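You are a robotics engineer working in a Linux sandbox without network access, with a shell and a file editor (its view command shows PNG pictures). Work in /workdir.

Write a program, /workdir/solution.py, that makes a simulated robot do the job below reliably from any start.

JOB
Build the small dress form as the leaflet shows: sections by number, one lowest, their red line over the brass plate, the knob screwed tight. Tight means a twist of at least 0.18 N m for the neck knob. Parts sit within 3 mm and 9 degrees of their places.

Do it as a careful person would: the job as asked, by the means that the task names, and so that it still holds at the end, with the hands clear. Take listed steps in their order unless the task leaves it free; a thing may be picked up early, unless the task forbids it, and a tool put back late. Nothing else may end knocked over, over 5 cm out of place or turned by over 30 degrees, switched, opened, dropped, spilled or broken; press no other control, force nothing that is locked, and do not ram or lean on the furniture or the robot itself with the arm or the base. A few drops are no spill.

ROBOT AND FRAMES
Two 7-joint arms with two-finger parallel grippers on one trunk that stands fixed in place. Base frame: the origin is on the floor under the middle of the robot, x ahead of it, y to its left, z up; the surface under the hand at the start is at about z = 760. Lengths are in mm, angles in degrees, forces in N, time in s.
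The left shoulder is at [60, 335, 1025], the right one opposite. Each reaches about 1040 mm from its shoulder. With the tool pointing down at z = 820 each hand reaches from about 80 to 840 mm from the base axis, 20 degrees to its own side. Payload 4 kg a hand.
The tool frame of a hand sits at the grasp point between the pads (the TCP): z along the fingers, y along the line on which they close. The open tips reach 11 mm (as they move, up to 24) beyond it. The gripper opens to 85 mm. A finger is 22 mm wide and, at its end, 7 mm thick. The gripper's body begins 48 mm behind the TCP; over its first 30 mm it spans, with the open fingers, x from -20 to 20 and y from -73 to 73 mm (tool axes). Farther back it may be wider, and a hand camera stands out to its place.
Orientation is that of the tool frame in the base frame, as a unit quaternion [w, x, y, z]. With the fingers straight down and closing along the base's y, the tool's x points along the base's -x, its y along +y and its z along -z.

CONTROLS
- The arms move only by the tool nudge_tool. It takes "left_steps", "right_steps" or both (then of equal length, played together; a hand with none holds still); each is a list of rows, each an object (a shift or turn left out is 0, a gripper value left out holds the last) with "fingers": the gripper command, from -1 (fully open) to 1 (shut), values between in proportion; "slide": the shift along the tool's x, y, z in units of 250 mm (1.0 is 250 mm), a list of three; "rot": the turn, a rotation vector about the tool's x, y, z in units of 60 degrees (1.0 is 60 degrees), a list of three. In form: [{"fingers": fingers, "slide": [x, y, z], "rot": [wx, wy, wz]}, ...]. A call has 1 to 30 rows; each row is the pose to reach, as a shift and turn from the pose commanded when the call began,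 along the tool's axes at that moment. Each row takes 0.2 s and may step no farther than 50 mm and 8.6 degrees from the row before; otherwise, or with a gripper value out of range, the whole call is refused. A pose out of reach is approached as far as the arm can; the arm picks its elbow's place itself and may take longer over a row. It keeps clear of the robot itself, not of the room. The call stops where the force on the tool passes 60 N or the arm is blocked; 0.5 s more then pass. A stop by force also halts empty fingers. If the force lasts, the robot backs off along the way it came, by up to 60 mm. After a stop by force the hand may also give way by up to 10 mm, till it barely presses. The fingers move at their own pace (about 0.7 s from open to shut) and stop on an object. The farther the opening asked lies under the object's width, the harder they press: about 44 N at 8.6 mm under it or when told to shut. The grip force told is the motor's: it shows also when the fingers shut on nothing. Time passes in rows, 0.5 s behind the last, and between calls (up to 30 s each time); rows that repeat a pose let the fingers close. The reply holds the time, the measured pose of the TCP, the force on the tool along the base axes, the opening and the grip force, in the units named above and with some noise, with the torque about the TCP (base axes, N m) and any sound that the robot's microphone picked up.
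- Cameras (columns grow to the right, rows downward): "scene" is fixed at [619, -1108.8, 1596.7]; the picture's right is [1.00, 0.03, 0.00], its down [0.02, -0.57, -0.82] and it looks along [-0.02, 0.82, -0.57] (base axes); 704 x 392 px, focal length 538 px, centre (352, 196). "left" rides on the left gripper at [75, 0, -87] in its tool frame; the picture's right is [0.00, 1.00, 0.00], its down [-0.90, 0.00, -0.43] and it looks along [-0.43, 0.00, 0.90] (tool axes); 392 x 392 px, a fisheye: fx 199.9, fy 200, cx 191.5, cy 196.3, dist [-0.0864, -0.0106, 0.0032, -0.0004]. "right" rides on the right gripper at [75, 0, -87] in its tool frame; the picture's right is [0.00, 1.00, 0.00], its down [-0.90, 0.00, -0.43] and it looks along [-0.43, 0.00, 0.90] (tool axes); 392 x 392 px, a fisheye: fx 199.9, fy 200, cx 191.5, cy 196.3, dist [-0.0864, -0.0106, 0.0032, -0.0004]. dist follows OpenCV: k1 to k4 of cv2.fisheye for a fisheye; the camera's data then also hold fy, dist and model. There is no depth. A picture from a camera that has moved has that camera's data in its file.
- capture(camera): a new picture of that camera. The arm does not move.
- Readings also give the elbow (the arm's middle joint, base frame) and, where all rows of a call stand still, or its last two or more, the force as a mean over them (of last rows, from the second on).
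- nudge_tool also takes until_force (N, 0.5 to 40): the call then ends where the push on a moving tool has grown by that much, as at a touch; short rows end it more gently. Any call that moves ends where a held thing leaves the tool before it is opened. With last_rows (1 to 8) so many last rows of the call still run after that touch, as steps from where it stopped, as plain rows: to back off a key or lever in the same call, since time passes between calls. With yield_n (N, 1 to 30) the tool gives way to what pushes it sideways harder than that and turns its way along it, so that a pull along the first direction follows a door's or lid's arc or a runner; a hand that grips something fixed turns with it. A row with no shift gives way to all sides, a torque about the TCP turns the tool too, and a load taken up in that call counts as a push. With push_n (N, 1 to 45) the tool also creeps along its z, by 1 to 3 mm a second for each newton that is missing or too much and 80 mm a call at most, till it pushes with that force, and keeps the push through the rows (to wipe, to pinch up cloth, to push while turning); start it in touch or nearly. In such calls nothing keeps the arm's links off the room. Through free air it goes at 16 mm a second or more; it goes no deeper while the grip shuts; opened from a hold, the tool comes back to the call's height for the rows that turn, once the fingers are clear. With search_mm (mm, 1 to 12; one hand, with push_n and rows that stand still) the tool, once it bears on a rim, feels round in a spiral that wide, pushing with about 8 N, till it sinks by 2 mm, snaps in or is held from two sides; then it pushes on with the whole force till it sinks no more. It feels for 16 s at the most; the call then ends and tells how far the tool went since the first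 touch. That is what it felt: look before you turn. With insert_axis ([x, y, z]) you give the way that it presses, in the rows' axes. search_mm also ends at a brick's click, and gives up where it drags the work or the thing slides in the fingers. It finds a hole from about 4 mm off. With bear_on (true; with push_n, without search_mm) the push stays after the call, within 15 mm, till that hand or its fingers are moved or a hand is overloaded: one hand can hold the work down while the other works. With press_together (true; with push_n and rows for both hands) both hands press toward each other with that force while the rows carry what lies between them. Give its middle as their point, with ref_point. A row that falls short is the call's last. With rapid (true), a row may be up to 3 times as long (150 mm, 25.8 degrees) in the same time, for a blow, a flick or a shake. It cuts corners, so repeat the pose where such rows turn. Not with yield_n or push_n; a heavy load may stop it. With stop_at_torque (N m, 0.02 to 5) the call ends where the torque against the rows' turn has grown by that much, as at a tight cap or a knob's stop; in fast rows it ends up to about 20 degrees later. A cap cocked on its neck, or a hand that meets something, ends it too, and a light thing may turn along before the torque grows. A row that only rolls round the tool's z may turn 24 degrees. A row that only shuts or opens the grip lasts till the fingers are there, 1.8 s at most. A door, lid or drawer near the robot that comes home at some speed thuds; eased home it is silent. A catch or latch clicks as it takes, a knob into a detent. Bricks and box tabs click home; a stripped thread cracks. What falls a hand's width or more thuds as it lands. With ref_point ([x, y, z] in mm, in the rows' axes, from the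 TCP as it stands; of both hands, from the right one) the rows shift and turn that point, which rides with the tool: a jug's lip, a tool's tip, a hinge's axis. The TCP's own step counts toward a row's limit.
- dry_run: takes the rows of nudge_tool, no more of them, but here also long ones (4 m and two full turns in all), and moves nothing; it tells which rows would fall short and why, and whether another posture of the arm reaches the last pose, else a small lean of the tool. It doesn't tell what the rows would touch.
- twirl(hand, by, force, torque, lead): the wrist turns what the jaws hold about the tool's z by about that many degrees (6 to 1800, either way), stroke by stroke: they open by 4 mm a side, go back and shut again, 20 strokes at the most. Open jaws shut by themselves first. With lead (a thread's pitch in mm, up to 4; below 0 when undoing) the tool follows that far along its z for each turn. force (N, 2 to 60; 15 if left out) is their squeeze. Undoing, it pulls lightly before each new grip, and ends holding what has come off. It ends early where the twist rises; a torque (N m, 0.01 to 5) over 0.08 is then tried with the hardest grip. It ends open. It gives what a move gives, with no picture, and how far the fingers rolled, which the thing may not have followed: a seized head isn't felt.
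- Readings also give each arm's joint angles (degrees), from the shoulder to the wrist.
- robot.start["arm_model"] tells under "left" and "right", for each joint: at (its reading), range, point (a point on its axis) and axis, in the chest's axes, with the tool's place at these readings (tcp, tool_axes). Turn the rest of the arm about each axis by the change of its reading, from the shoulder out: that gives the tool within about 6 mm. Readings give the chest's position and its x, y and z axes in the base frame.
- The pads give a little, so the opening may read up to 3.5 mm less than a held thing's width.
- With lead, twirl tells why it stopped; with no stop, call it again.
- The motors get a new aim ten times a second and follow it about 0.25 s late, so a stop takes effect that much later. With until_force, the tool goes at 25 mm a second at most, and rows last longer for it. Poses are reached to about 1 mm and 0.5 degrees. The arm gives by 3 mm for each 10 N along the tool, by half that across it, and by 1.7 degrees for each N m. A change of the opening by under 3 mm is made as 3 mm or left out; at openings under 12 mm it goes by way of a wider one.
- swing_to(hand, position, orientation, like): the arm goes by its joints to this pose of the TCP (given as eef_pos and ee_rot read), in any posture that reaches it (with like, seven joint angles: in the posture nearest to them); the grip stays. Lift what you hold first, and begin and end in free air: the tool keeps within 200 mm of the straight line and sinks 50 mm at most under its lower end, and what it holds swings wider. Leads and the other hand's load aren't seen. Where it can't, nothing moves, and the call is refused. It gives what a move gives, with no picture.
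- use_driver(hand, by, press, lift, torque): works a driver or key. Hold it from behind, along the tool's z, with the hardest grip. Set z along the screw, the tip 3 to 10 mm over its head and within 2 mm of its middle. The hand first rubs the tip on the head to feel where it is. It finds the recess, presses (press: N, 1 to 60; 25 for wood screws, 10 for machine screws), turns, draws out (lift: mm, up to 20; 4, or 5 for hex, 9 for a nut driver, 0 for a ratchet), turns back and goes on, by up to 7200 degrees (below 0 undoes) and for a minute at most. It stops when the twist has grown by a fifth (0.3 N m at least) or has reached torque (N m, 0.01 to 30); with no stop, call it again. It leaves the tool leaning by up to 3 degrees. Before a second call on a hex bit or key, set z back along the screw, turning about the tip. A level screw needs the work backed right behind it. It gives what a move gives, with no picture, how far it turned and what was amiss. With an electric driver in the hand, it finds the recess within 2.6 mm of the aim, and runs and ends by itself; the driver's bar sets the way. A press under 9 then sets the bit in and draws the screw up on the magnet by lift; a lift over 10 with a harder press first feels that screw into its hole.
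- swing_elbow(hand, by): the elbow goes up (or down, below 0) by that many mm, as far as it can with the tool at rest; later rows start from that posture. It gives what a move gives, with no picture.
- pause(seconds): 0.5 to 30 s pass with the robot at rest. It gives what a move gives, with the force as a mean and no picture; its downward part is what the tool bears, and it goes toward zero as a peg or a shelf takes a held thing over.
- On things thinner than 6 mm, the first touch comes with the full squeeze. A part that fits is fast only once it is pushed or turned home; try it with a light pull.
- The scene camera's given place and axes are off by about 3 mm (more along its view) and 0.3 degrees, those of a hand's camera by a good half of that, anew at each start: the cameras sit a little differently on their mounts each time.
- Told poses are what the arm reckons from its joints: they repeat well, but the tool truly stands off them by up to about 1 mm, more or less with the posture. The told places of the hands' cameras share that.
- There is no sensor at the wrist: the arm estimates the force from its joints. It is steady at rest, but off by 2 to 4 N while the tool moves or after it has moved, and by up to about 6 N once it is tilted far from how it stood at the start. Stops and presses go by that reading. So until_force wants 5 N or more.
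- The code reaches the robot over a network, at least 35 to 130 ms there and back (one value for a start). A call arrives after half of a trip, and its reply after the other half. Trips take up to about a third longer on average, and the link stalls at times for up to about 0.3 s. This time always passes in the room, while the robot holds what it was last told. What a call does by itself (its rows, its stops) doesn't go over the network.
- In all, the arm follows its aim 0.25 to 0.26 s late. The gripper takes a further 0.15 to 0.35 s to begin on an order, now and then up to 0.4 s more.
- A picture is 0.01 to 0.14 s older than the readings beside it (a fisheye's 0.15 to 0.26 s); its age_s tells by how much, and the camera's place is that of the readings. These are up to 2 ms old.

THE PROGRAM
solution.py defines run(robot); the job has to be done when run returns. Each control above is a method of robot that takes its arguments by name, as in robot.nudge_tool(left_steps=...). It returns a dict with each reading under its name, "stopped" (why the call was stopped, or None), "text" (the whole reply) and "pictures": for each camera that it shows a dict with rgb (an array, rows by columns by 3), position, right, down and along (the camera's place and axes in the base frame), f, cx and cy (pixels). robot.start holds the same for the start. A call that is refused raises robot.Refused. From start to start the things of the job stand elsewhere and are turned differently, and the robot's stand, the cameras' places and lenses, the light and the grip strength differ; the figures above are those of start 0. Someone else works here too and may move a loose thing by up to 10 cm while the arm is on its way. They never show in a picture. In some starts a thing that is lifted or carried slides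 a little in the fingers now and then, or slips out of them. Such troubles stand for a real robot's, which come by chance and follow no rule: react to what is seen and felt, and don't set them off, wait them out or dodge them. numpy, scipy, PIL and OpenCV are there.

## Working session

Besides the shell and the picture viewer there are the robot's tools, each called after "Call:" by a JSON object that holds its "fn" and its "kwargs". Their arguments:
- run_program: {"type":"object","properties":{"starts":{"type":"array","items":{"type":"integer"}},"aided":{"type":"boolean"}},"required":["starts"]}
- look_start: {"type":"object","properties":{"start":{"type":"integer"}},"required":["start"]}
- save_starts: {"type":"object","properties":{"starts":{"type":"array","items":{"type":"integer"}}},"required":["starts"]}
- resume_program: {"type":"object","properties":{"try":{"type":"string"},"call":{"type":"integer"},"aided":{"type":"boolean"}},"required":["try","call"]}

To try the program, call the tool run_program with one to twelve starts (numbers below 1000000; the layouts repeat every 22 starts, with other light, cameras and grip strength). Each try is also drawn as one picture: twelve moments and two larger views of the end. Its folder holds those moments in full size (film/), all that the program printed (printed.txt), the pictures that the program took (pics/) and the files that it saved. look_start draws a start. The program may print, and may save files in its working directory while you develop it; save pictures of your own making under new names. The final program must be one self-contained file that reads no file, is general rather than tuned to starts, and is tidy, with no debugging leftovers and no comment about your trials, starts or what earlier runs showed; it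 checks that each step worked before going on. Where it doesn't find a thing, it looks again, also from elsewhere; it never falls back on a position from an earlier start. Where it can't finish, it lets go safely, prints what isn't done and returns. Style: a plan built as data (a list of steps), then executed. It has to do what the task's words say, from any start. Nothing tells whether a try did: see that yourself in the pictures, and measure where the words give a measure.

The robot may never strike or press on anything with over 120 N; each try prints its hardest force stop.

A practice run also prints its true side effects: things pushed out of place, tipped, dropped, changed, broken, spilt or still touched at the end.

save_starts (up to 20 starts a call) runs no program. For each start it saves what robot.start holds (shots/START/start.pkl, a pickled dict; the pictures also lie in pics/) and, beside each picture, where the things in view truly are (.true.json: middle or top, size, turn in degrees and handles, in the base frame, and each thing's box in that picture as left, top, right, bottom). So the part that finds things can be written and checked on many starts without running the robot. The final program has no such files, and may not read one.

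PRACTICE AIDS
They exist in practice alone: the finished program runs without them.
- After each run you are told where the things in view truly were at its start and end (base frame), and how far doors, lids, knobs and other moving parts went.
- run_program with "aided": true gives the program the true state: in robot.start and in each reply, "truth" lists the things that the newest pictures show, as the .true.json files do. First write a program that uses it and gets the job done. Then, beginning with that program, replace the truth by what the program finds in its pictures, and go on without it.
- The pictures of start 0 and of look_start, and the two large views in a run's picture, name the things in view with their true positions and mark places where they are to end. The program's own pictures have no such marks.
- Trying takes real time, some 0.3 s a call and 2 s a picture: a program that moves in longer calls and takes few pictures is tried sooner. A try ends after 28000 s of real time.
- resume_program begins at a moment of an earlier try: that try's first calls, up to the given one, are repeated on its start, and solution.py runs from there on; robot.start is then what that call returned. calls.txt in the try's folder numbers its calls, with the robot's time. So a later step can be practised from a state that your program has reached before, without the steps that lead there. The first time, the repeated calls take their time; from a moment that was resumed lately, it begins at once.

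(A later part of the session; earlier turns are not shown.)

```bash
cd /workdir && cat src/a_base.py src/b_arm.py src/c_plan.py
```

```text
"""Builds the small dress form: pole, spacer, seven sections, neck and knob.

Lengths are in mm, angles in degrees, forces in N.  Poses are 4 x 4 matrices in the base frame.
"""
from collections import namedtuple
from functools import lru_cache
from itertools import product

import cv2
import numpy as np
from scipy import ndimage, optimize
from scipy.sparse.csgraph import dijkstra
from scipy.spatial import Delaunay
from scipy.spatial.transform import Rotation

# ---------------------------------------------------------------- the job and its things

Shape = namedtuple("Shape", "length width height")
SHAPES = {
    "foot": Shape(128, 128, 34), "block": Shape(90, 90, 34), "pole": Shape(246, 10, 10),
    "spacer": Shape(40, 40, 20), "hem": Shape(88, 57, 24), "hip": Shape(88, 58, 24),
    "belly": Shape(83, 54, 22), "waist": Shape(67, 46, 22), "rib": Shape(73, 51, 22),
    "bust": Shape(83, 56, 26), "shoulder": Shape(89, 49, 26), "neck": Shape(29, 29, 20),
    "knob": Shape(28, 28, 30), "leaflet": Shape(420, 193, 265),
}
SECTIONS = ("hem", "hip", "belly", "waist", "rib", "bust", "shoulder")
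STACK = ("spacer",) + SECTIONS + ("neck",)
ROUND = ("spacer", "neck")
SMALL = STACK + ("knob",)
LOOSE = ("foot", "block", "pole") + SMALL
BULGE = {"bust": 3.0}         # how far the middle of a part's outline is in front of its hole
# For each roll in which a part may lie after a fall, the roll in which to let it go.  A section then drops flat.
FALLS = {"spacer": {90: 0}, "neck": {90: 0, 180: 90}, "knob": {90: 0}, **{name: {180: 55} for name in SECTIONS}}

TABLE = 760.0
SOCKET_TOP = TABLE + 34       # the foot's boss
POLE_MIDDLE = TABLE + 132     # of the pole when it is seated
COLLAR_TOP = TABLE + 38       # the stack begins here
STUD_TIP = TABLE + 255
COLLAR_AT = -96.0             # along the pole, from its middle
POLE_SLOPE = 2.7              # a lying pole is propped up by its collar
LEAFLET_LEAN = 135.0          # how far the board's top is behind its lower edge
SIDES = ("left", "right")
OTHER = dict(zip(SIDES, SIDES[::-1]))


class Trouble(Exception):
    """A step did not work."""


def seat_height(name):
    """Height of a part's underside in the finished form."""
    below = STACK[:STACK.index(name)] if name in STACK else STACK
    return COLLAR_TOP + sum(SHAPES[part].height for part in below)


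# ---------------------------------------------------------------- poses

X, Y, Z = np.eye(3)


def turn(axis, degrees):
    """Rotation matrices about one unit axis by any array of angles."""
    a = np.radians(degrees)[..., None, None]
    k = np.cross(np.eye(3), axis)
    return np.eye(3) + np.sin(a) * k + (1 - np.cos(a)) * (k @ k)


def frame(rotation, position):
    pose = np.zeros(np.shape(rotation)[:-2] + (4, 4))
    pose[..., :3, :3], pose[..., :3, 3], pose[..., 3, 3] = rotation, position, 1
    return pose


def shifted(pose, by):
    return frame(pose[:3, :3], pose[:3, 3] + by)


def swivelled(pose, degrees, about):
    """The pose turned about the vertical through a point."""
    spin = turn(Z, degrees)
    return frame(spin @ pose[:3, :3], about + spin @ (pose[:3, 3] - about))


def placed(pose, points):
    return points @ pose[..., :3, :3].swapaxes(-1, -2) + pose[..., None, :3, 3]


def direction(heading):
    return turn(Z, heading)[..., 0]


def heading_of(vector):
    return np.degrees(np.arctan2(vector[1], vector[0]))


def wrapped(angle, period=360):
    return (angle + period / 2) % period - period / 2


def leaning(heading, tilt):
    """Tool axes with the fingers leaning from straight down toward a heading, camera in front."""
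    return turn(Z, heading) @ turn(Y, -tilt) @ np.diag([1.0, -1.0, -1.0])


def lean_of(pose):
    """Heading and tilt of a tool whose fingers close along a level line."""
    heading = heading_of(pose[:3, 1]) + 90
    return heading, np.degrees(np.arctan2(pose[:3, 2] @ direction(heading), -pose[2, 2]))


def between(start, end, step, angle):
    """Poses along the straight way from start (left out) to end."""
    shift = end[:3, 3] - start[:3, 3]
    spin = Rotation.from_matrix(start[:3, :3].T @ end[:3, :3]).as_rotvec()
    count = int(np.ceil(max(np.linalg.norm(shift) / step, np.degrees(np.linalg.norm(spin)) / angle, 1)))
    share = np.arange(1, count + 1)[:, None] / count
    return frame(start[:3, :3] @ Rotation.from_rotvec(share * spin).as_matrix(), start[:3, 3] + share * shift)


def traced(poses, step, angle):
    """The first pose, and poses along straight ways through the others."""
    legs = [between(a, b, step, angle) for a, b in zip(poses, poses[1:])]
    return np.concatenate([poses[0][None]] + legs)


def lying_pose(name, place):
    """Pose of a thing at a place (x, y, yaw) on the table; these may be arrays.

    A part's origin is the middle of its underside, with its red line toward -y.
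    The pole's origin is its middle, with z toward its stud, which is also where its yaw points.
    """
    x, y, yaw = place
    origin = np.multiply.outer(x, X) + np.multiply.outer(y, Y) + TABLE * Z
    if name == "pole":
        return frame(turn(Z, yaw) @ turn(Y, 90 + POLE_SLOPE), origin + 10.5 * Z)
    return frame(turn(Z, yaw), origin)


def rolled_pose(name, place, roll):
    """Pose of a part on the table that is rolled about its width, with its middle over a place."""
    spin, middle = turn(Y, roll), SHAPES[name].height / 2 * Z
    lowest = ((part_points(name) - middle) @ spin[2]).min()
    return lying_pose(name, place) @ frame(spin, -spin @ middle - lowest * Z)


def place_of(name, pose):
    return np.append(pose[:2, 3], heading_of(pose[:3, 2 if name == "pole" else 0]))


# ---------------------------------------------------------------- shapes to keep apart

def solid(x, y, yaw, length, width, top, rounding=None, slope=0.0):
    """An upright prism with rounded corners that stands on the table; its top may rise across its width."""
    radius = width / 2 if rounding is None else rounding
    return (x, y, *direction(yaw)[:2], length / 2 - radius, width / 2 - radius, radius, top, slope)


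def solids_of(name, place):
    x, y, yaw = place
    length, width, height = SHAPES[name]
    along, across = direction(yaw), direction(yaw + 90)
    if name == "foot":
        return [solid(x, y, 0, length, width, TABLE + 20), solid(x, y, 0, 44, 44, SOCKET_TOP)]
    if name == "pole":
        collar = place[:2] + COLLAR_AT * along[:2]
        return [solid(x, y, yaw, length, 14, TABLE + 21), solid(*collar, yaw + 90, 30, 6, TABLE + 30)]
    if name == "leaflet":
        face = place[:2] - (width - LEAFLET_LEAN) / 2 * across[:2]
        return [solid(*face, yaw, length + 10, LEAFLET_LEAN + 6, TABLE + height / 2 + 8, 5, height / LEAFLET_LEAN),
                solid(*(face + width / 2 * across[:2]), yaw, length + 10, width - LEAFLET_LEAN, TABLE + height + 10, 5)]
    return [solid(x, y, yaw, length, width, TABLE + height, 3 if name == "block" else None)]


def clearance(points, solids):
    """Distance of each point from the nearest solid."""
    least = np.full(points.shape[:-1], 1e3)
    for x, y, cos, sin, half_x, half_y, radius, top, slope in solids:
        low = points[..., 2] < top + slope * half_y + 100
        dx, dy, z = (points[low] - (x, y, 0)).T
        across = cos * dy - sin * dx
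        u, v = np.abs(cos * dx + sin * dy) - half_x, np.abs(across) - half_y
        side = np.hypot(np.maximum(u, 0), np.maximum(v, 0)) + np.minimum(np.maximum(u, v), 0) - radius
        over = np.maximum((z - top - slope * across) / np.hypot(1, slope), z - top - slope * (half_y + radius))
        least[low] = np.minimum(least[low], np.maximum(side, over))
    return least


def box_points(*spans, spacing=16):
    """Points on the faces of a box."""
    axes = [np.linspace(low, high, int(np.ceil(abs(high - low) / spacing)) + 1) for low, high in spans]
    grid = np.stack(np.meshgrid(*axes, indexing="ij"), -1)
    outer = np.ones(grid.shape[:3], bool)
    outer[1:-1, 1:-1, 1:-1] = False
    return grid[outer]


def ring_points(length, width, levels, count=14):
    ring = direction(np.arange(count) * 360 / count) * (length / 2, width / 2, 0)
    return np.concatenate([ring + level * Z for level in levels])


def tip_reach(gap):
    """How far the finger tips reach beyond the TCP."""
    return np.interp(gap, (0, 25, 40, 55, 70, 85), (23.9, 23.8, 22.4, 20, 16.3, 11))


@lru_cache(maxsize=None)
def hand_points(gap):
    """Points on the hand with this opening, in the tool frame."""
    tip, pad = tip_reach(gap), gap / 2
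    finger = np.concatenate([
        box_points((-11, 11), (pad, pad + 7.5), (tip - 24, tip), spacing=12),
        box_points((-14, 14), (pad, pad + 22), (tip - 56, tip - 36), spacing=28),
        box_points((-20, 20), (20, min(pad + 42, 73)), (-78, -48), spacing=30)])
    return np.concatenate([
        finger, finger * (1, -1, 1),
        ring_points(92, 92, (-90, -125, -160, -200, -240)),
        box_points((-60, -40), (-16, 16), (-115, -80), spacing=20),
        box_points((63, 95), (-14, 14), (-118, -80), spacing=20),
        box_points((55, 80), (-45, 45), (-165, -137), spacing=30)])


def part_points(name):
    """Points on a part, in its own frame."""
    length, width, height = SHAPES[name]
    if name == "pole":
        return np.concatenate([ring_points(12, 12, np.linspace(-length / 2, length / 2, 14), 4),
                               ring_points(30, 30, [COLLAR_AT], 8)])
    return ring_points(length, width, (0, height))


# ---------------------------------------------------------------- arm kinematics

class Arm:
    """Kinematics of one arm, from the model that the robot gives."""

    LINK_RADIUS = 50
    LEVERS = np.radians([750, 800, 500, 620, 300, 320, 120])    # hand travel for one degree of each joint

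    def __init__(self, model, chest):
        self.points, self.axes = np.array(model["point"]) + chest, np.array(model["axis"])
        self.axes /= np.linalg.norm(self.axes, axis=1, keepdims=True)
        self.at, self.limits = np.array(model["at"]), np.array(model["range"])
        self.tool = frame(Rotation.from_matrix(np.transpose(model["tool_axes"])).as_matrix(), model["tcp"] + chest)
        self.shoulder = np.append(self.points[0, :2], self.points[1, 2])
        chain = np.vstack([self.points[[1, 3, 5]], self.tool[:3, 3]])
        self.lengths = np.linalg.norm(np.diff(chain, axis=0), axis=1)
        self.signs, rotation = np.ones(7), np.eye(3)
        for i, axis in enumerate((Z, Y, Z, Y, Z, Y, Z)):
            self.signs[i] = np.sign(rotation @ axis @ self.axes[i])
            rotation = rotation @ turn(axis, self.signs[i] * self.at[i])
        self.flange = rotation.T @ self.tool[:3, :3]

    def forward(self, joints):
        """Tool poses, joint points and joint axes for rows of joint angles."""
        moved = np.broadcast_to(np.eye(4), (len(joints), 4, 4))
        points, axes = [], []
        for point, axis, angle in zip(self.points, self.axes, (joints - self.at).T):
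            points.append(moved[:, :3, :3] @ point + moved[:, :3, 3])
            axes.append(moved[:, :3, :3] @ axis)
            spin = turn(axis, angle)
            moved = moved @ frame(spin, point - spin @ point)
        return moved @ self.tool, np.stack(points, 1), np.stack(axes, 1)

    def link_points(self, joints):
        """Tool poses, and points along the middle of the links."""
        tool, points, _ = self.forward(joints)
        shoulder, elbow, wrist = points[:, 1], points[:, 3], points[:, 5]
        upper = [shoulder + share * (elbow - shoulder) for share in (0.5, 0.67, 0.83)]
        lower = [elbow + share * (wrist - elbow) for share in np.linspace(0, 1, 7)]
        return tool, np.stack(upper + lower + [wrist + 50 * tool[:, :3, 2]], 1)

    def approach(self, joints, pose):
        """One least-motion step toward a pose, as the robot takes it.  Also tells the miss before it."""
        tool, points, axes = self.forward(joints)
        jacobian = np.concatenate([np.cross(axes, tool[:, None, :3, 3] - points) / 1000, axes], 2)
        spin = (pose[:3, :3] @ tool[:, :3, :3].swapaxes(1, 2))
        spin = (spin - spin.swapaxes(1, 2))[:, (2, 0, 1), (1, 2, 0)] / 2
        miss = np.concatenate([(pose[:3, 3] - tool[:, :3, 3]) / 1000, spin], 1)
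        weights = np.linalg.solve(jacobian.swapaxes(1, 2) @ jacobian + 1e-5 * np.eye(6), miss[..., None])
        return joints + np.degrees(jacobian @ weights)[..., 0], 1000 * np.linalg.norm(miss, axis=1)

    def follow(self, joints, poses):
        """Joint angles (pose by posture by joint) along the poses, and which postures get through."""
        track, through = [], np.ones(len(joints), bool)
        for pose in poses:
            for _ in range(3):
                joints, miss = self.approach(joints, pose)
            through &= (miss < 2) & (self.room(joints).min(1) > 7)
            track.append(joints)
        return np.array(track), through

    def room(self, joints):
        return np.minimum(joints - self.limits[:, 0], self.limits[:, 1] - joints)

    def reaches(self, poses):
        """Whether the wrist can be where each of the poses needs it."""
        wrists = poses[:, :3, 3] - self.lengths[2] * poses[:, :3, 2]
        distance = np.linalg.norm(wrists - self.shoulder, axis=1)
        return 260 < distance.min() and distance.max() < self.lengths[:2].sum() - 7

    def postures(self, pose):
        """Joint angles that come close to a pose, with the elbow up at several swivels."""
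        upper, fore, hand = self.lengths
        wrist = pose[:3, 3] - hand * pose[:3, 2] - self.shoulder
        distance = np.linalg.norm(wrist)
        along = wrist / distance
        up = Z - along[2] * along
        up /= np.linalg.norm(up)
        out = np.cross(up, along) * np.sign(self.shoulder[1])
        foot = (upper ** 2 - fore ** 2 + distance ** 2) / (2 * distance)
        swivel = np.radians(np.arange(-36, 73, 12))[:, None]
        elbow = foot * along + np.sqrt(upper ** 2 - foot ** 2) * (np.cos(swivel) * up + np.sin(swivel) * out)

        def aim(vectors, sign):
            first = np.degrees(np.arctan2(sign * vectors[:, 1], sign * vectors[:, 0]))
            second = sign * np.degrees(np.arccos(np.clip(vectors[:, 2], -1, 1)))
            return first, second, turn(Z, first) @ turn(Y, second)

        found = []
        for shoulder_sign, wrist_sign in product((1, -1), repeat=2):
            q1, q2, arm = aim(elbow / upper, shoulder_sign)
            q3, q4, bend = aim(np.einsum("nji,nj->ni", arm, (wrist - elbow) / fore), 1)
            rest = (arm @ bend).swapaxes(1, 2) @ pose[:3, :3] @ self.flange.T
            q5, q6, _ = aim(rest[:, :, 2], wrist_sign)
            q7 = np.degrees(np.arctan2(wrist_sign * rest[:, 2, 1], -wrist_sign * rest[:, 2, 0]))
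            found.append(np.stack([q1, q2, q3, q4, q5, q6, q7], 1) * self.signs)
        found = np.concatenate(found)
        return found[(self.room(found).min(1) > 5) & (np.abs(found[:, [0, 2]]).max(1) < 115)]

    def strain(self, joints):
        """Cost of a posture, in seconds of travel that are worth spending to avoid it."""
< truncated lines 334-495 >
...              for share in (0.6, 0.25):
                    node = chain[i] + share * ((chain[i - 1] + chain[i + 1]) / 2 - chain[i])
                    if passable(chain[i - 1], node) and passable(node, chain[i + 1]):
                        chain[i] = node
                        break
            return list(chain[1:])

        ends = np.array([start, end])
        at_ends = np.minimum(free(ends), 35)
        if passable(start, end):
            return [end]
        raised = [arm.follow(joints[None], between(pose, shifted(pose, 320 * Z), 40, 10))[0][1::2, 0]
                  for joints, pose in zip(ends, arm.forward(ends)[0])]
        for spread in (12, 25, 50):
            nodes = start + self.random.random((150, 1)) * (end - start) + self.random.normal(0, spread, (150, 7))
            nodes = np.concatenate(raised + [nodes])
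            nodes = nodes[(free(nodes) > 40) & (arm.room(nodes).min(1) > 10)]
            nodes = np.concatenate([ends, nodes[:55]])
            cost = swing_time(nodes[:, None], nodes) + 1 + 0.1 * np.add.outer(*[arm.strain(nodes)] * 2)
            checked = set()
            for _ in range(120):
                toward_end = dijkstra(cost, indices=1, return_predecessors=True)[1]
                if toward_end[0] < 0:
                    break
                chain = [0]
                while chain[-1] != 1:
                    chain.append(toward_end[chain[-1]])
                for a, b in zip(chain, chain[1:]):
                    if (a, b) not in checked and not passable(nodes[a], nodes[b]):
                        cost[a, b] = cost[b, a] = 0
                        break
                    checked.add((a, b))
                else:
                    return tightened(nodes[chain])
        return None

    def lookouts(self, point, distance, turned, sides):
        """Each arm and visit from which its camera looks down on a point."""
        for side, swivel, tilt in product(sides, (turned, turned - 35, turned + 35), (15, 30, 45, 60)):
            axes = leaning(heading_of(point - self.arms[side].shoulder) + swivel, tilt)
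            pose = frame(axes, point - axes @ (distance * turn(Y, -14) @ Z + CAMERA))
            visit = self.visit(side, [pose], 85)
            if visit and clearance(placed(pose, hand_points(85)), self.solids(side)).min() > 35:
                yield side, visit._replace(cost=visit.cost + tilt / 4)

    def table_visit(self, side, name, tool, opening, joints=None):
        above = shifted(tool, HOVER * Z)
        return self.visit(side, [above, tool, above], opening, [name], joints)

    def picks(self, name, place, final=False, for_dragging=False):
        """Each arm, grasp and visit with which the part can be picked up from this place."""
        for side, grasp in product(SIDES, grasps(name, place, for_dragging)):
            pick = (grasp.final or not final) and self.table_visit(side, name, grasp.pose, grasp.opening)
            if pick:
                yield side, grasp, pick

    def mountings(self, side, name, grasp):
        """The part's poses on the form that this grasp can bring it to, each with the hand's visit."""
        x, y, yaw = self.places["foot"]
        release = np.linalg.inv(grasp.held)
        if name == "knob":
            yaws = [heading_of((x, y) - self.arms[side].shoulder[:2]) - heading_of(release[:3, 0])]
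        else:
            yaws = [yaw] if name in SECTIONS else yaw + np.arange(4) * 90
        for yaw in yaws:
            target = frame(turn(Z, yaw), (x, y, POLE_MIDDLE if name == "pole" else seat_height(name)))
            tool = target @ release
            above = shifted(tool, (STUD_TIP + 35 - target[2, 3]) * Z)
            if name == "pole":
                if not -0.65 < tool[2, 2] < 0.1:
                    continue
                poses = [shifted(tool, HOVER * Z), tool, shifted(tool, -HOVER * tool[:3, 2])]
            elif name == "knob":
                poses = [above, tool] + [swivelled(tool, angle, target[:3, 3]) for angle in (25, 50, 0, -25, -50)]
            else:
                poses = [above, tool] + [swivelled(pose, TWIST_ALLOWANCE, target[:3, 3]) for pose in (tool, above)]
            visit = self.visit(side, poses, grasp.opening, without=["form", name])
            if visit:
                yield target, visit

    def braces(self, side):
        """Visits that set the tips of a hand's shut fingers on the flank of the foot."""
        middle = np.append(self.places["foot"][:2], TABLE + 12)
        for swivel, tilt in product(range(-75, 76, 25), (56, 64)):
            heading = heading_of(middle - self.arms[side].shoulder) + swivel
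            tool = low_hand(middle - 51 * direction(heading), heading, tilt, 0)
            poses = [shifted(tool, 50 * Z - 80 * direction(heading)), shifted(tool, 12 * Z), tool]
            visit = self.visit(side, poses, 0, without=["foot", "form"])
            if visit:
                yield visit

    def shoves(self, xy):
        """Each arm and visit that takes shut fingers sideways past the form, through a spot on or beside the foot."""
        middle, without = self.places["foot"][:2], ["foot", "form"]
        heading, radius = heading_of(xy - middle), max(np.linalg.norm(xy - middle) - 5, 51)
        lift = np.interp(radius, (51, 75), (9, 0))
        spot = np.append(middle, TABLE + 10) + radius * direction(heading)
        for side, sense, swivel in product(SIDES, (90, -90), (0, -30, 30)):
            tool, way = low_hand(spot, heading + 180 + swivel, 56, 0), 70 * direction(heading + sense)
            poses = [shifted(tool, -way), shifted(tool, lift * Z), shifted(tool, way)]
            first, last = (shifted(pose, -HOVER * tool[:3, 2]) for pose in poses[::2])
            visit = self.visit(side, [shifted(first, 20 * Z), *poses, last], 0, without)
            if visit:
                goal = spot + 1.5 * way
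                room = min(clearance(goal[None], self.solids(without=without))[0], 60)
                uncharted = Delaunay(self.known_table).find_simplex(goal[:2]) < 0
                yield side, visit._replace(cost=visit.cost + abs(swivel) / 10 - room / 3 + 10 * uncharted)

    def arm_solids(self, side, joints):
        """Solids that enclose an arm in this posture."""
        (tool,), (links,) = self.arms[side].link_points(joints[None])
        hand = placed(tool, np.outer((-70, -140, -210), Z))
        return [solid(x, y, 0, 2 * radius, 2 * radius, z + radius + extra)
                for points, radius, extra in ((links, Arm.LINK_RADIUS, 0), (hand, 70, 25)) for x, y, z in points]

    @staticmethod
    def joined(kind, name, side, grasp, pick, target, place, joints):
        """The move, with that posture for picking which suits the placing best."""
        cost = (swing_time(joints[side], pick.entry) + pick.cost)[:, None] + place.cost \
            + swing_time(pick.exit[:, None], place.entry)
        best = [cost.min(1).argmin()]
        pick = Visit(pick.poses, pick.entry[best], pick.exit[best], pick.cost[best])
        return Move(kind, name, side, grasp, pick, target, place, cost.min())

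    def mounting_moves(self, name, place, joints):
        for side, grasp, pick in self.picks(name, place, final=True):
            for target, visit in self.mountings(side, name, grasp):
                yield self.joined("mount", name, side, grasp, pick, target, visit, joints)

    def awkwardness(self, xy, yaw):
        """How far a place is from lying at a handy distance and in line with an arm."""
        offsets = [xy - arm.shoulder[:2] for arm in self.arms.values()]
        return min(abs(np.linalg.norm(offset) - 620) / 60 + abs(wrapped(yaw - heading_of(offset), 180)) / 30
                   for offset in offsets)

    def free_spots(self, name, away_from=None):
        """Places on the table, between the things, with room for this part; the handiest first."""
        table, solids = Delaunay(self.known_table), self.solids(without=[name])
        grid = np.stack(np.meshgrid(np.arange(300, 800, 35.0), np.arange(-450, 450, 35.0)), -1).reshape(-1, 2)
        grid = grid[table.find_simplex(grid) >= 0]
        if away_from:
            grid = grid[np.linalg.norm(grid - self.places[away_from][:2], axis=1) > 200]
        spots = []
        for yaw in range(0, 360, 30):
            outlines = np.array([placed(lying_pose(name, (*xy, yaw)), part_points(name)) for xy in grid])
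            for xy, outline, free in zip(grid, outlines, clearance(outlines, solids).min(1)):
                if free < 22 or name == "pole" and (table.find_simplex(outline[:, :2]) < 0).any():
                    continue
                far = np.linalg.norm(xy - self.places[name][:2]) / 250
                spots.append((self.awkwardness(xy, yaw) + far - min(free, 70) / 25, *xy, yaw))
        return [np.array(spot[1:]) for spot in sorted(spots)]

    def staging_moves(self, name, joints, away_from=None):
        """Moves that lay the part down where it can be taken for mounting."""
        picks = list(self.picks(name, self.places[name]))
        off_middle = [np.linalg.norm((grasp.pose[:2, 3] - self.places[name][:2])) for _, grasp, _ in picks]
        picks = [picks[i] for i in np.argsort(off_middle)[:8]]
        moves, useful = [], 0
        for spot in self.free_spots(name, away_from)[:300] if picks else ():
            target = lying_pose(name, spot)
            later = min((move.cost for move in self.mounting_moves(name, spot, joints)), default=None)
            count = len(moves)
            for side, grasp, pick in picks if later else ():
                visit = self.table_visit(side, name, target @ np.linalg.inv(grasp.held), grasp.opening)
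                if visit:
                    move = self.joined("stage", name, side, grasp, pick, target, visit, joints)
                    moves.append(move._replace(cost=move.cost + later + np.linalg.norm(grasp.held[:2, 3]) / 8))
            useful += len(moves) > count
            if useful == 6:
                break
        return moves

    def rolling_moves(self, name, place, roll, new_roll, spots, joints):
        """Moves that take a part which lies rolled over and put it down at one of the spots with a new roll."""
        width, pose = SHAPES[name].width, rolled_pose(name, place, roll)
        for side, offset, tilt in product(SIDES, (0, 180), (0, -35, 45, 55, 68)):
            tool = low_hand(np.append(place[:2], TABLE + 2.5), place[2] + offset, tilt, width)
            grasp = Grasp(tool, np.linalg.inv(tool) @ pose, width, width + SPARE_OPENING, False)
            pick = self.table_visit(side, name, tool, grasp.opening)
            for spot in spots if pick else ():
                tool = rolled_pose(name, spot, new_roll) @ np.linalg.inv(grasp.held)
                lift = max(TABLE + 4 - placed(tool, hand_points(width))[:, 2].min(), 0)
                visit = lift < 12 and self.table_visit(side, name, shifted(tool, lift * Z), grasp.opening)
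                if visit:
                    yield self.joined("roll", name, side, grasp, pick, tool @ grasp.held, visit, joints)
                    break

    def righting_moves(self, name, roll, joints):
        """Moves that turn a fallen part back, else moves that lay it where this can be done."""
        place, new_roll, spots = self.places[name], FALLS[name][roll], self.free_spots(name)[:80]
        moves = list(self.rolling_moves(name, place, roll, new_roll, spots, joints))
        for spot in spots[:30]:
            if not moves and any(self.rolling_moves(name, spot, roll, new_roll, spots, joints)):
                moves = list(self.rolling_moves(name, place, roll, roll, [spot], joints))
        return moves

    def drags(self, side, tool):
        """Free ways over the table for the pole in this hand, as tool poses with the place reached; the best first."""
        place, solids, points = self.places["pole"], self.solids(without=["pole"]), part_points("pole")
        held = np.linalg.inv(tool) @ lying_pose("pole", place)
        least = min(clearance(placed(tool @ held, points), solids).min() - 1, 5)
        outward = direction(place[2]) * np.sign((tool[:2, 3] - place[:2]) @ direction(place[2])[:2])
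        inward = heading_of(self.arms[side].shoulder - tool[:3, 3])
        lifted, found = shifted(tool, 5 * Z), []
        for pull, swerve, length, angle in product((0, 30, 60), range(-90, 91, 30), (50, 100, 150), range(-48, 49, 16)):
            pulled = shifted(lifted, pull * outward)
            end = shifted(swivelled(pulled, angle, pulled[:3, 3]), length * direction(inward + swerve))
            poles = traced([lifted, pulled, end], 10, 3) @ held
            free = clearance(placed(poles, points), solids).min(1)
            if free.min() > least and free[-1] > 15:
                reached = np.append(poles[-1, :2, 3], place[2] + angle)
                cost = self.awkwardness(reached[:2], reached[2]) + (pull + length) / 100 - min(free[3:].min(), 20) / 8
                found.append((cost, [lifted, pulled, end, shifted(end, -5 * Z)], reached))
        return sorted(found, key=lambda drag: drag[0])

    def dragging_moves(self, joints):
        """Moves that draw a pole, which cannot be taken by its middle, to a place where it can."""
        for side, grasp, pick in self.picks("pole", self.places["pole"], for_dragging=True):
            for cost, poses, place in self.drags(side, grasp.pose)[:40]:
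                way = [pick.poses[0], grasp.pose, *poses, shifted(poses[-1], HOVER * Z)]
                visit = self.visit(side, way, grasp.opening, without=["pole"])
                if visit and any(self.picks("pole", place)):
                    cost = 5 * cost + (swing_time(joints[side], visit.entry) + visit.cost).min()
                    yield Move("drag", "pole", side, grasp, visit, lying_pose("pole", place), None, cost)
                    break

    def own_moves(self, name, joints):
        moves = list(self.mounting_moves(name, self.places[name], joints)) or self.staging_moves(name, joints)
        if not moves and name == "pole":
            moves = list(self.dragging_moves(joints))
        return moves

    def clearing_moves(self, name, joints):
        """Moves that take another part out of this one's way."""
        distances = {other: np.linalg.norm(place[:2] - self.places[name][:2]) for other, place in self.places.items()
                     if other != name and other in SMALL}
        for other in sorted(distances, key=distances.get)[:4]:
            place = self.places.pop(other)
            helps = self.own_moves(name, joints)
            self.places[other] = place
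            moves = helps and self.staging_moves(other, joints, away_from=name)
            if moves:
                return moves
        return []

    def moves(self, name, joints):
        """What can be done next for this part: mounting it, else moving it, else moving a neighbour."""
        return self.own_moves(name, joints) or self.clearing_moves(name, joints)
```

```bash
cd /workdir && sed -n 98,111p src/b_arm.py; sed -n 1,152p src/c_plan.py
```

```text
        return found[(self.room(found).min(1) > 5) & (np.abs(found[:, [0, 2]]).max(1) < 115)]

    def strain(self, joints):
        """Cost of a posture, in seconds of travel that are worth spending to avoid it."""
        near_limit = np.clip(1 - self.room(joints) / (40, 30, 40, 15, 40, 30, 30), 0, None)
        straight = np.clip(1 - np.abs(joints[..., [3, 5]]) / (35, 22), 0, None)
        twisted = joints[..., [0, 2, 4]] / (60, 50, 110)
        return 6 * (near_limit ** 2).sum(-1) + (straight ** 2) @ (12, 3) + (twisted ** 2).sum(-1)


def swing_time(start, end):
    return np.abs(start - end).max(-1) / 19


# ---------------------------------------------------------------- planning

Grasp = namedtuple("Grasp", "pose held width opening final")    # held: the part's pose in the tool frame
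Visit = namedtuple("Visit", "poses entry exit cost")            # straight moves, and the postures that allow them
Move = namedtuple("Move", "kind name side grasp pick target place cost")

HOVER = 70              # height of the hand over a grasp, before and after it
THREADING_TILT = 55     # leaves a part's hole free of the gripper and its camera
KNOB_TILT = 25
SPARE_OPENING = 18
TWIST_ALLOWANCE = 6.5   # tightening the knob takes the pole clockwise through its play in the socket
PARK = (320, 520, 1120)
CAMERA = np.array([75.0, 0, -87])       # in the tool frame


def low_hand(point, heading, tilt, gap):
    """Tool pose with upright pads whose middle is over a point and whose lowest corner is as high as it."""
    sin, cos = np.sin(np.radians(tilt)), np.cos(np.radians(tilt))
    return frame(leaning(heading, tilt),
                 point - 12 * sin * direction(heading) + (tip_reach(gap) * cos + 11 * abs(sin)) * Z)


def grasps(name, place, for_dragging=False):
    """Ways to take a thing from the table.  Those called final also serve to mount it."""
    x, y, yaw = place
    width, pose = SHAPES[name].width, lying_pose(name, place)
    if for_dragging:
        ways = [(*way, False) for way in product((-68, -119, 95), (0, 180), (0, 25, 45))]
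        ways += [(COLLAR_AT, *way, False) for way in product((90, -90), (30, 45))]
    elif name == "pole":
        ways = [(*way, way[0] == -10) for way in product((-10, -42, 22), (0, 180), (0, -20, 20, 35, 50))]
    elif name == "knob":
        ways = [(0, *way, way[1] == KNOB_TILT) for way in product(range(0, 360, 20), (KNOB_TILT, 0, 45))]
    else:
        offsets = (0, 180) if name in SECTIONS else range(0, 360, 20)
        ways = [(0, *way, way[1] == THREADING_TILT) for way in product(offsets, (THREADING_TILT, 0, 25, 42))]
    for along, offset, tilt, final in ways:
        point = np.array([x, y, TABLE + (22 if along == COLLAR_AT else 2.5)])
        point += turn(Z, yaw) @ (along, -BULGE.get(name, 0), 0)
        tool = low_hand(point, yaw + offset, tilt, width)
        on_collar = name == "pole" and clearance(placed(tool, hand_points(width)), solids_of(name, place)[1:]).min() < 4
        if along == COLLAR_AT or not on_collar:
            gap = 4 if along == COLLAR_AT else width
            yield Grasp(tool, np.linalg.inv(tool) @ pose, gap, gap + SPARE_OPENING, final)


class Planner:
    """Finds grasps, postures and ways among the things on the table."""

    def __init__(self, start):
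        chest = np.array(start["chest position"], float)
        self.arms = {side: Arm(start["arm_model"][side], chest) for side in SIDES}
        self.places = {}        # name: (x, y, yaw) of what lies on the table
        self.built = []         # what is on the foot
        self.known_table = []   # points where something has stood
        self.bracing = {}       # side: solids round an arm that holds the foot down
        self.random = np.random.default_rng(0)

    def solids(self, side=None, without=()):
        """What has to be kept clear of; for an arm, that includes the other arm, parked or bracing."""
        solids = [solid(0, 0, 0, 140, 140, 2000)]
        if "leaflet" not in self.places:    # it may then stand anywhere on the far side of the table
            solids.append(solid(1000, 0, 0, 850, 1800, TABLE + SHAPES["leaflet"].height, 5))
        if side:
            sign = -np.sign(self.arms[side].shoulder[1])
            solids.append(solid(60, sign * 330, 0, 130, 130, 2000))
            solids += self.bracing.get(OTHER[side], [solid(190, sign * 470, sign * 30, 520, 200, 2000)])
        for name, place in self.places.items():
            if name not in without:
                solids += solids_of(name, place)
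        if self.built and "form" not in without:
            x, y, yaw = self.places["foot"]
            solids.append(solid(x, y, 0, 14, 14, STUD_TIP))
            for name in self.built[1:]:
                length, width, height = SHAPES[name]
                solids.append(solid(x, y, yaw, length, width, seat_height(name) + height))
        return solids

    def visit(self, side, poses, opening, without=(), joints=None):
        """The postures in which the hand can go straight through these poses, or None."""
        arm, way = self.arms[side], traced(poses, 30, 10)
        if not arm.reaches(way):
            return None
        hand = placed(way, hand_points(opening))
        if hand[..., 2].min() < TABLE + 0.5 or clearance(hand, self.solids(side, without)).min() < 4:
            return None
        joints = arm.postures(way[0]) if joints is None else joints[None]
        if not len(joints):
            return None
        track, good = arm.follow(joints, way)
        links = arm.link_points(track.reshape(-1, 7))[1].reshape(*track.shape[:2], -1, 3)
        free = np.minimum(clearance(links, self.solids(side)), links[..., 2] - TABLE)
        good &= free.min((0, 2)) > arm.LINK_RADIUS + 25
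        if not good.any():
            return None
        return Visit(poses, track[0, good], track[-1, good], arm.strain(track[:, good]).max(0))

    def freedom(self, side, joints, points, solids):
        """For each posture, how far the links and the points (tool frame) are from the table and the solids."""
        arm = self.arms[side]
        tool, links = arm.link_points(joints)
        hand = placed(tool, points)
        return np.minimum(np.minimum(clearance(hand, solids), hand[..., 2] - TABLE - 20).min(1),
                          np.minimum(clearance(links, solids), links[..., 2] - TABLE).min(1) - arm.LINK_RADIUS)

    def glide(self, side, joints, start, onward, points):
        """Poses that carry a load, as low and as level as may be, to the first of the onward poses; or None."""
        arm, solids = self.arms[side], self.solids(side)
        first, last = start[:3, 3], onward[0][:3, 3]
        (heading, tilt), (last_heading, last_tilt) = lean_of(start), lean_of(onward[0])
        spin, rise = wrapped(last_heading - heading), (last[2] - first[2]) * Z
        sides = [direction(last_heading + angle) for angle in (0, -50, 50, -100, 100) if rise[2] > 90]
        sides.sort(key=lambda toward: toward @ (first - last))
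        gates = [last - reach * toward for reach in (125, 95) for toward in sides]      # where to rise, off the foot
        routes = [([first, gate - rise, gate, last], 1) for gate in gates] + [([first, last], 1)]
        routes += [([first, first + rise + lift * Z, last + lift * Z, last], 2) for lift in (0, 60)]
        for (corners, turned_at), angle in product(routes, (spin, spin - 360 * np.sign(spin))):
            poses = []
            for i, (a, b) in enumerate(zip(corners, corners[1:]), 1):
                turning = max(abs(angle), abs(last_tilt - tilt)) * (i == turned_at)
                for share in np.linspace(0, 1, int(max(np.linalg.norm(b - a) / 30, turning / 5.5)) + 2)[1:]:
                    done = np.clip(i - turned_at + share, 0, 1)
                    axes = leaning(heading + done * angle, tilt + done * (last_tilt - tilt))
                    poses.append(frame(axes, a + share * (b - a)))
            whole = np.concatenate([poses, traced(onward, 30, 10)])
            if not arm.reaches(whole):
                continue
            track, through = arm.follow(joints[None], whole)
            track = track[:, 0]
            if through[0] and arm.room(track).min() > 12 and np.abs(np.diff(track, axis=0)).max() < 22:
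                free = self.freedom(side, track[:len(poses)], points, solids)
                links = self.freedom(side, track, np.array([[0, 0, -150.0]]), solids)
                if free.min() > min(18, free[-1] - 2) and links.min() > 20:
                    return np.array(poses)
        return None

    def way(self, side, start, end, points):
        """Joint angles to swing through so that the links and the points (tool frame) stay clear, or None."""
        arm, solids = self.arms[side], self.solids(side)

        def free(joints):
            return self.freedom(side, joints, points, solids)

        def passable(a, b):
            joints = np.linspace(a, b, int(np.abs(a - b) @ arm.LEVERS / 35) + 2)
            from_ends = np.abs(joints[:, None] - ends) @ arm.LEVERS
            needed = np.minimum(35, (at_ends - 3 + 0.1 * from_ends).min(1))
            return (free(joints) >= needed).all()

        def tightened(chain):
            for _, i in product(range(3), range(1, len(chain) - 1)):
                for share in (0.6, 0.25):
```

```bash
cd /workdir && cat src/d_hand.py src/f_eyes.py
```

```text
# ---------------------------------------------------------------- one hand of the robot

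class Hand:
    """Moves one arm and keeps its latest readings."""

    def __init__(self, robot, side, planner, readings):
        self.robot, self.side, self.planner, self.readings = robot, side, planner, readings
        self.arm = planner.arms[side]
        self.aim = self.pose        # the pose last commanded
        self.load = np.zeros((0, 3))
        self.parked = False

    @property
    def pose(self):
        w, x, y, z = self.readings[self.side + "_ee_rot"]
        return frame(Rotation.from_quat((x, y, z, w)).as_matrix(), self.readings[self.side + "_eef_pos"])

    @property
    def joints(self):
        return np.array(self.readings[self.side + "_joint angles"], float)

    @property
    def gap(self):
        return self.readings[self.side + "_finger_gap"]

    def miss(self, pose):
        return np.linalg.norm(self.pose[:3, 3] - pose[:3, 3])

    def call(self, control, **arguments):
        reply = getattr(self.robot, control)(**arguments)
        self.readings.update(reply)
        return reply

    def picture(self):
        return self.call("capture", camera=self.side)["pictures"][self.side]

    def through(self, poses, opening=None, **options):
        """Goes through poses, one row each.  Returns why it was stopped, or None."""
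        stopped = None
        while len(poses) and not stopped:
            batch, poses = poses[:30], poses[30:]
            steps = np.linalg.inv(self.aim) @ batch
            turns = Rotation.from_matrix(steps[:, :3, :3]).as_rotvec(degrees=True)
            rows = [{"slide": (step[:3, 3] / 250).tolist(), "rot": (spin / 60).tolist()}
                    for step, spin in zip(steps, turns)]
            if opening is not None:
                rows[0]["fingers"] = float(np.clip(1 - opening / 42.6, -1, 1))
            stopped = self.call("nudge_tool", **{self.side + "_steps": rows}, **options)["stopped"]
            arrived = self.miss(batch[-1]) < 8
            self.aim = batch[-1] if arrived and not stopped and "push_n" not in options else self.pose
        return stopped

    def go(self, pose, step=30, angle=7, **options):
        """Goes straight to a pose."""
        return self.through(between(self.aim, pose, step, angle), **options)

    def pass_freely(self, poses, opening=None):
        """Goes through poses where nothing should be in the way."""
        stopped = self.through(poses, opening)
        if not stopped and 2 < self.miss(poses[-1]) < 20:
            self.aim = self.pose
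            stopped = self.go(poses[-1])
        if stopped or self.miss(poses[-1]) > 4:
            raise Trouble(f"the {self.side} hand did not arrive: {stopped}")

    def go_freely(self, pose, step=30, opening=None):
        self.pass_freely(between(self.aim, pose, step, 7), opening)

    def feel(self, pose, force=7, step=5):
        """Goes slowly toward a pose till it touches something.  Tells whether it did."""
        return bool(self.go(pose, step, until_force=force)) or self.miss(pose) > 3

    def grip(self, opening):
        self.through(np.array([self.aim] * 2), opening)

    def swing(self, joints, pose=None):
        """Goes by the joints to a posture, in pieces whose arcs the robot accepts."""
        track = np.linspace(self.joints, joints, 9)
        arc = self.arm.forward(track)[0]
        pose = arc[-1] if pose is None else pose
        bulge = np.linalg.norm(arc[:, :3, 3] - np.linspace(arc[0, :3, 3], arc[-1, :3, 3], 9), axis=1).max()
        sag = min(arc[0, 2, 3], arc[-1, 2, 3]) - arc[:, 2, 3].min()
        if bulge < 130 and sag < 30:
            x, y, z, w = Rotation.from_matrix(pose[:3, :3]).as_quat().tolist()
            try:
                stopped = self.call("swing_to", hand=self.side, position=pose[:3, 3].tolist(),
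                                    orientation=[w, x, y, z], like=joints.tolist())["stopped"]
            except self.robot.Refused:
                if np.abs(track[-1] - track[0]).max() < 20:
                    return self.go_freely(pose)
            else:
                self.aim = self.pose if stopped else pose
                if stopped:
                    raise Trouble(f"the {self.side} arm was stopped: {stopped}")
                return
        self.swing(track[4])
        self.swing(joints, pose)

    def travel(self, visit):
        """Goes round everything to the first pose of a visit."""
        self.parked = False
        points = np.concatenate([hand_points(int(self.gap)), self.load])
        poses = self.planner.glide(self.side, self.joints, self.aim, visit.poses, points) if len(self.load) else None
        if poses is not None:
            return self.pass_freely(poses)
        for i in np.argsort(swing_time(self.joints, visit.entry) + visit.cost)[:4]:
            way = self.planner.way(self.side, self.joints, visit.entry[i], points)
            if way:
                for joints in way[:-1]:
                    self.swing(joints)
                return self.swing(way[-1], visit.poses[0])
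        raise Trouble(f"no free way for the {self.side} arm")

    def park(self):
        if not self.parked:
            sign = np.sign(self.arm.shoulder[1])
            pose = frame(leaning(20 * sign, 0), np.multiply(PARK, (1, sign, 1)))
            self.travel(self.planner.visit(self.side, [pose], 85))
            self.parked = True


class Hands(dict):
    """Both hands.  One works at a time, while the other is parked."""

    def __init__(self, robot, planner):
        readings = dict(robot.start)
        super().__init__({side: Hand(robot, side, planner, readings) for side in SIDES})

    @property
    def joints(self):
        return {side: hand.joints for side, hand in self.items()}

    def change_cost(self, side):
        return 5 * sum(not hand.parked for hand in self.values() if hand.side != side)

    def effort(self, side, visit):
        return (swing_time(self[side].joints, visit.entry) + visit.cost).min() + self.change_cost(side)

    def easiest(self, options):
        """The one with least effort among pairs of an arm and a visit."""
        return min(options, default=(None, None), key=lambda option: self.effort(*option))

    def ready(self, side):
        for hand in self.values():
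            if hand.side != side:
                hand.park()
        return self[side]

    def lift(self):
        for hand in self.values():
            if hand.pose[2, 3] < PARK[2] - 30:
                hand.go_freely(shifted(hand.aim, (PARK[2] - 20 - hand.aim[2, 3]) * Z))
# ---------------------------------------------------------------- keeping track of the things

SURVEY = [(400, 320), (640, 320), (880, 320), (880, 80), (640, 80), (400, 80),
          (400, -160), (640, -160), (880, -160), (880, -400), (640, -400), (400, -400)]
CROSSWISE = list(product([(520, -120), (520, 120)], (-110, 110)))   # spots and turns that bring out a camera's error
OVERVIEW = [(780, -250), (780, 250), (600, 0), (900, 0)]
SYMMETRY = {"spacer": 90, "neck": 90, "block": 90, "knob": 1e-3}


class Eyes:
    """Finds the things with the cameras and keeps the planner's places up to date."""

    def __init__(self, robot, planner, hands):
        self.robot, self.planner, self.hands = robot, planner, hands
        self.places = planner.places
        self.mounts = {camera: np.zeros(6) for camera in SIDES + ("scene",)}

    def view(self, hand, picture=None):
        view = View(hand.side, picture or hand.picture(), self.mounts[hand.side])
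        view.hide_gripper(hand.pose, hand.gap)
        return view

    def masked(self, view):
        """The view without the leaflet's pictures and without the form."""
        board = leaflet_board(box_points((-215, 215), (-152, 152), (0, 0), spacing=40))
        view.hide(placed(lying_pose("leaflet", self.places["leaflet"]), board))
        if self.planner.built:
            self.hide_form(view, ring_points(132, 132, (0, 12)))
        return view

    def hide_form(self, view, on_foot):
        """Blanks out what is built, and a body that is given by points in the foot's frame."""
        foot = lying_pose("foot", self.places["foot"])
        view.hide(placed(foot, on_foot))
        for name in self.planner.built:
            points = ring_points(16, 16, (0, STUD_TIP - TABLE)) if name == "pole" else \
                part_points(name) + (seat_height(name) - TABLE) * Z
            view.hide(placed(foot, points))

    def look_at(self, xy, distance=280, turned=0, sides=SIDES):
        """A view of a spot on the table from above, or None if no camera gets there."""
        side, visit = self.hands.easiest(self.planner.lookouts(np.append(xy, TABLE + 23), distance, turned, sides))
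        if side is None:
            return None
        hand = self.hands.ready(side)
        hand.travel(visit)
        return self.view(hand)

    def survey(self):
        """Finds the leaflet from high up, then everything else from closer."""
        start = self.robot.start["pictures"]
        scene = View("scene", start["scene"], self.mounts["scene"])
        views = [self.view(self.hands[side], start[side]) for side in SIDES]
        self.hands.lift()
        for count, xy in enumerate(OVERVIEW, 1):
            views += filter(None, [self.look_at(xy, 450)])
            if count >= 2:
                place, score = find_leaflet(views + [scene])
                if score > 0.24:
                    break
        else:
            raise Trouble("the leaflet was not found")
        self.places["leaflet"] = place
        for xy in SURVEY:
            if clearance(np.array([[*xy, TABLE]]), solids_of("leaflet", place)) > -40:
                views += filter(None, [self.look_at(xy)])
        for side, (xy, turned) in product(sorted(SIDES, key=self.hands.change_cost), CROSSWISE):
            views += filter(None, [self.look_at(xy, turned=turned, sides=[side])])
        self.places["leaflet"], _ = climbed(place_scores(views, "leaflet", cues_of("leaflet")[1:2]), place, (3, 3, 1))
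        views = [self.masked(view) for view in views]
        groups = settled([sighting for view in views for sighting in sightings_in(view)])
        calibrate(list(groups.values()), self.mounts)
        for name, (best, *_) in groups.items():
            chosen = sharpest(views, name, best.place, 3)
            self.places[name] = squared(chosen, name, fitted(chosen, name, best.place, (1, 1, 2))[0])
        place, score = find_pole(views)
        if score > 0.55:
            self.places["pole"] = place
        for name in LOOSE:
            if name not in self.places:
                self.search(name)
        self.planner.known_table = [place[:2] for place in self.places.values()]

    def note(self, name, place):
        """Takes a new place for a thing, and forgets whatever was thought to lie there."""
        if name in self.places:
            old = self.places[name][2]
            place = np.append(place[:2], old + wrapped(place[2] - old, SYMMETRY.get(name, 360)))
        solids = solids_of(name, place)
        for other in SMALL:
            if other in self.places and clearance(np.array([[*self.places[other][:2], TABLE]]), solids) < 0:
                del self.places[other]
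        self.places[name] = place

    def notice(self, view, wanted):
        """Brings the places up to date from a close view.  Tells whether it shows the wanted thing."""
        view, seen = self.masked(view), False
        fixed = self.planner.built + ["foot"] if self.planner.built else []
        for name, (best, *_) in settled([one for one in sightings_in(view) if one.name not in fixed]).items():
            shift = np.linalg.norm(best.place[:2] - self.places[name][:2]) if name in self.places else 100
            if best.weight > (0.6 if shift < 6 else 0.25) and shift < 140 and (name == wanted or best.score > 0.8):
                self.note(name, squared([view], name, best.place))
                seen |= name == wanted
        if wanted == "pole":
            place, score = find_pole([view])
            seen = score > 0.63
            if "pole" in self.places:       # with its collar hidden, only the last place tells which way it points
                near, near_score = pole_near([view], self.places["pole"], 9)
                if near_score > max(0.55, score - 0.12):
                    place, seen = near, True
            if seen:
                self.note("pole", place)
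        return seen

    def notice_fallen(self, view, name, xy):
        """Notes the place of a part that lies rolled over near a spot, if a closer look agrees.  Gives its roll, or 0."""
        spots = grid_points(*[np.arange(-168, 169, 4)] * 2, 0) + (*xy, 0)
        spots = spots[clearance(spots + TABLE * Z, self.planner.solids(without=[name])) > 0]
        if not len(spots):
            return 0
        place, score, roll = fallen_in(self.masked(view), name, spots)
        close = score > 0.55 and self.look_at(place[:2], 190)
        if not close:
            return 0
        spots = grid_points(*[np.arange(-9, 10, 3)] * 2, 0) + (*place[:2], 0)
        place, score, roll = fallen_in(self.masked(close), name, spots)
        upright = [one.score for one in sightings_in(close) if np.linalg.norm(one.place[:2] - place[:2]) < 15]
        if score < max([SURE] + [other + (0 if name == "knob" else 0.3) for other in upright]):
            return 0
        self.places[name] = place
        return roll

    def search(self, name, near=None):
        """Looks for a thing, first where it was last, then all over the table from several sides.  Gives its roll."""
        spots = np.array(SURVEY, float)
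        if near is not None:
            spots = np.vstack([near, spots[np.argsort(np.linalg.norm(spots - near, axis=1))]])
        for offset, turned in (((0, 0), 0), ((110, -110), 50)):
            for xy in spots + offset:
                view = self.look_at(xy, turned=turned)
                roll = self.notice_fallen(view, name, xy) if view and name in FALLS and self.planner.built else 0
                if roll or view and self.notice(view, name):
                    return roll
        raise Trouble(f"the {name} was not found")

    def inspect_foot(self):
        """Finds the foot anew, from two sides, since the form may hide much of it.
        Gives a spot where something lies on it, or None."""
        place = self.places["foot"]
        views = list(filter(None, [self.look_at(place[:2] + (-70, side), 380) for side in (-190, 190)]))
        if not views:
            return None
        found, score = foot_near(views, place)
        if score > 0.3 and np.linalg.norm(found[:2] - place[:2]) > 6:
            self.note("foot", found)
        for view in views:
            self.hide_form(view, box_points((-18, 18), (-53, -33), (12, 18)))
        return stray_on_foot(views, self.places["foot"])

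    def in_hand(self, hand, name, held):
        """The pose in the tool frame of the part in the hand, corrected for any slide between the pads."""
        view, pose = self.view(hand), hand.pose @ held
        view.hide(placed(pose, grid_points((-6, 6), (-6, 6), 0)))
        shift, score = shift_seen(view, cues_of(name), pose)
        if score < 0.35:
            raise Trouble(f"the {name} does not lie right in the hand")
        across = hand.pose[:3, 1]
        return np.linalg.inv(hand.pose) @ shifted(pose, shift - (shift @ across) * across)
```

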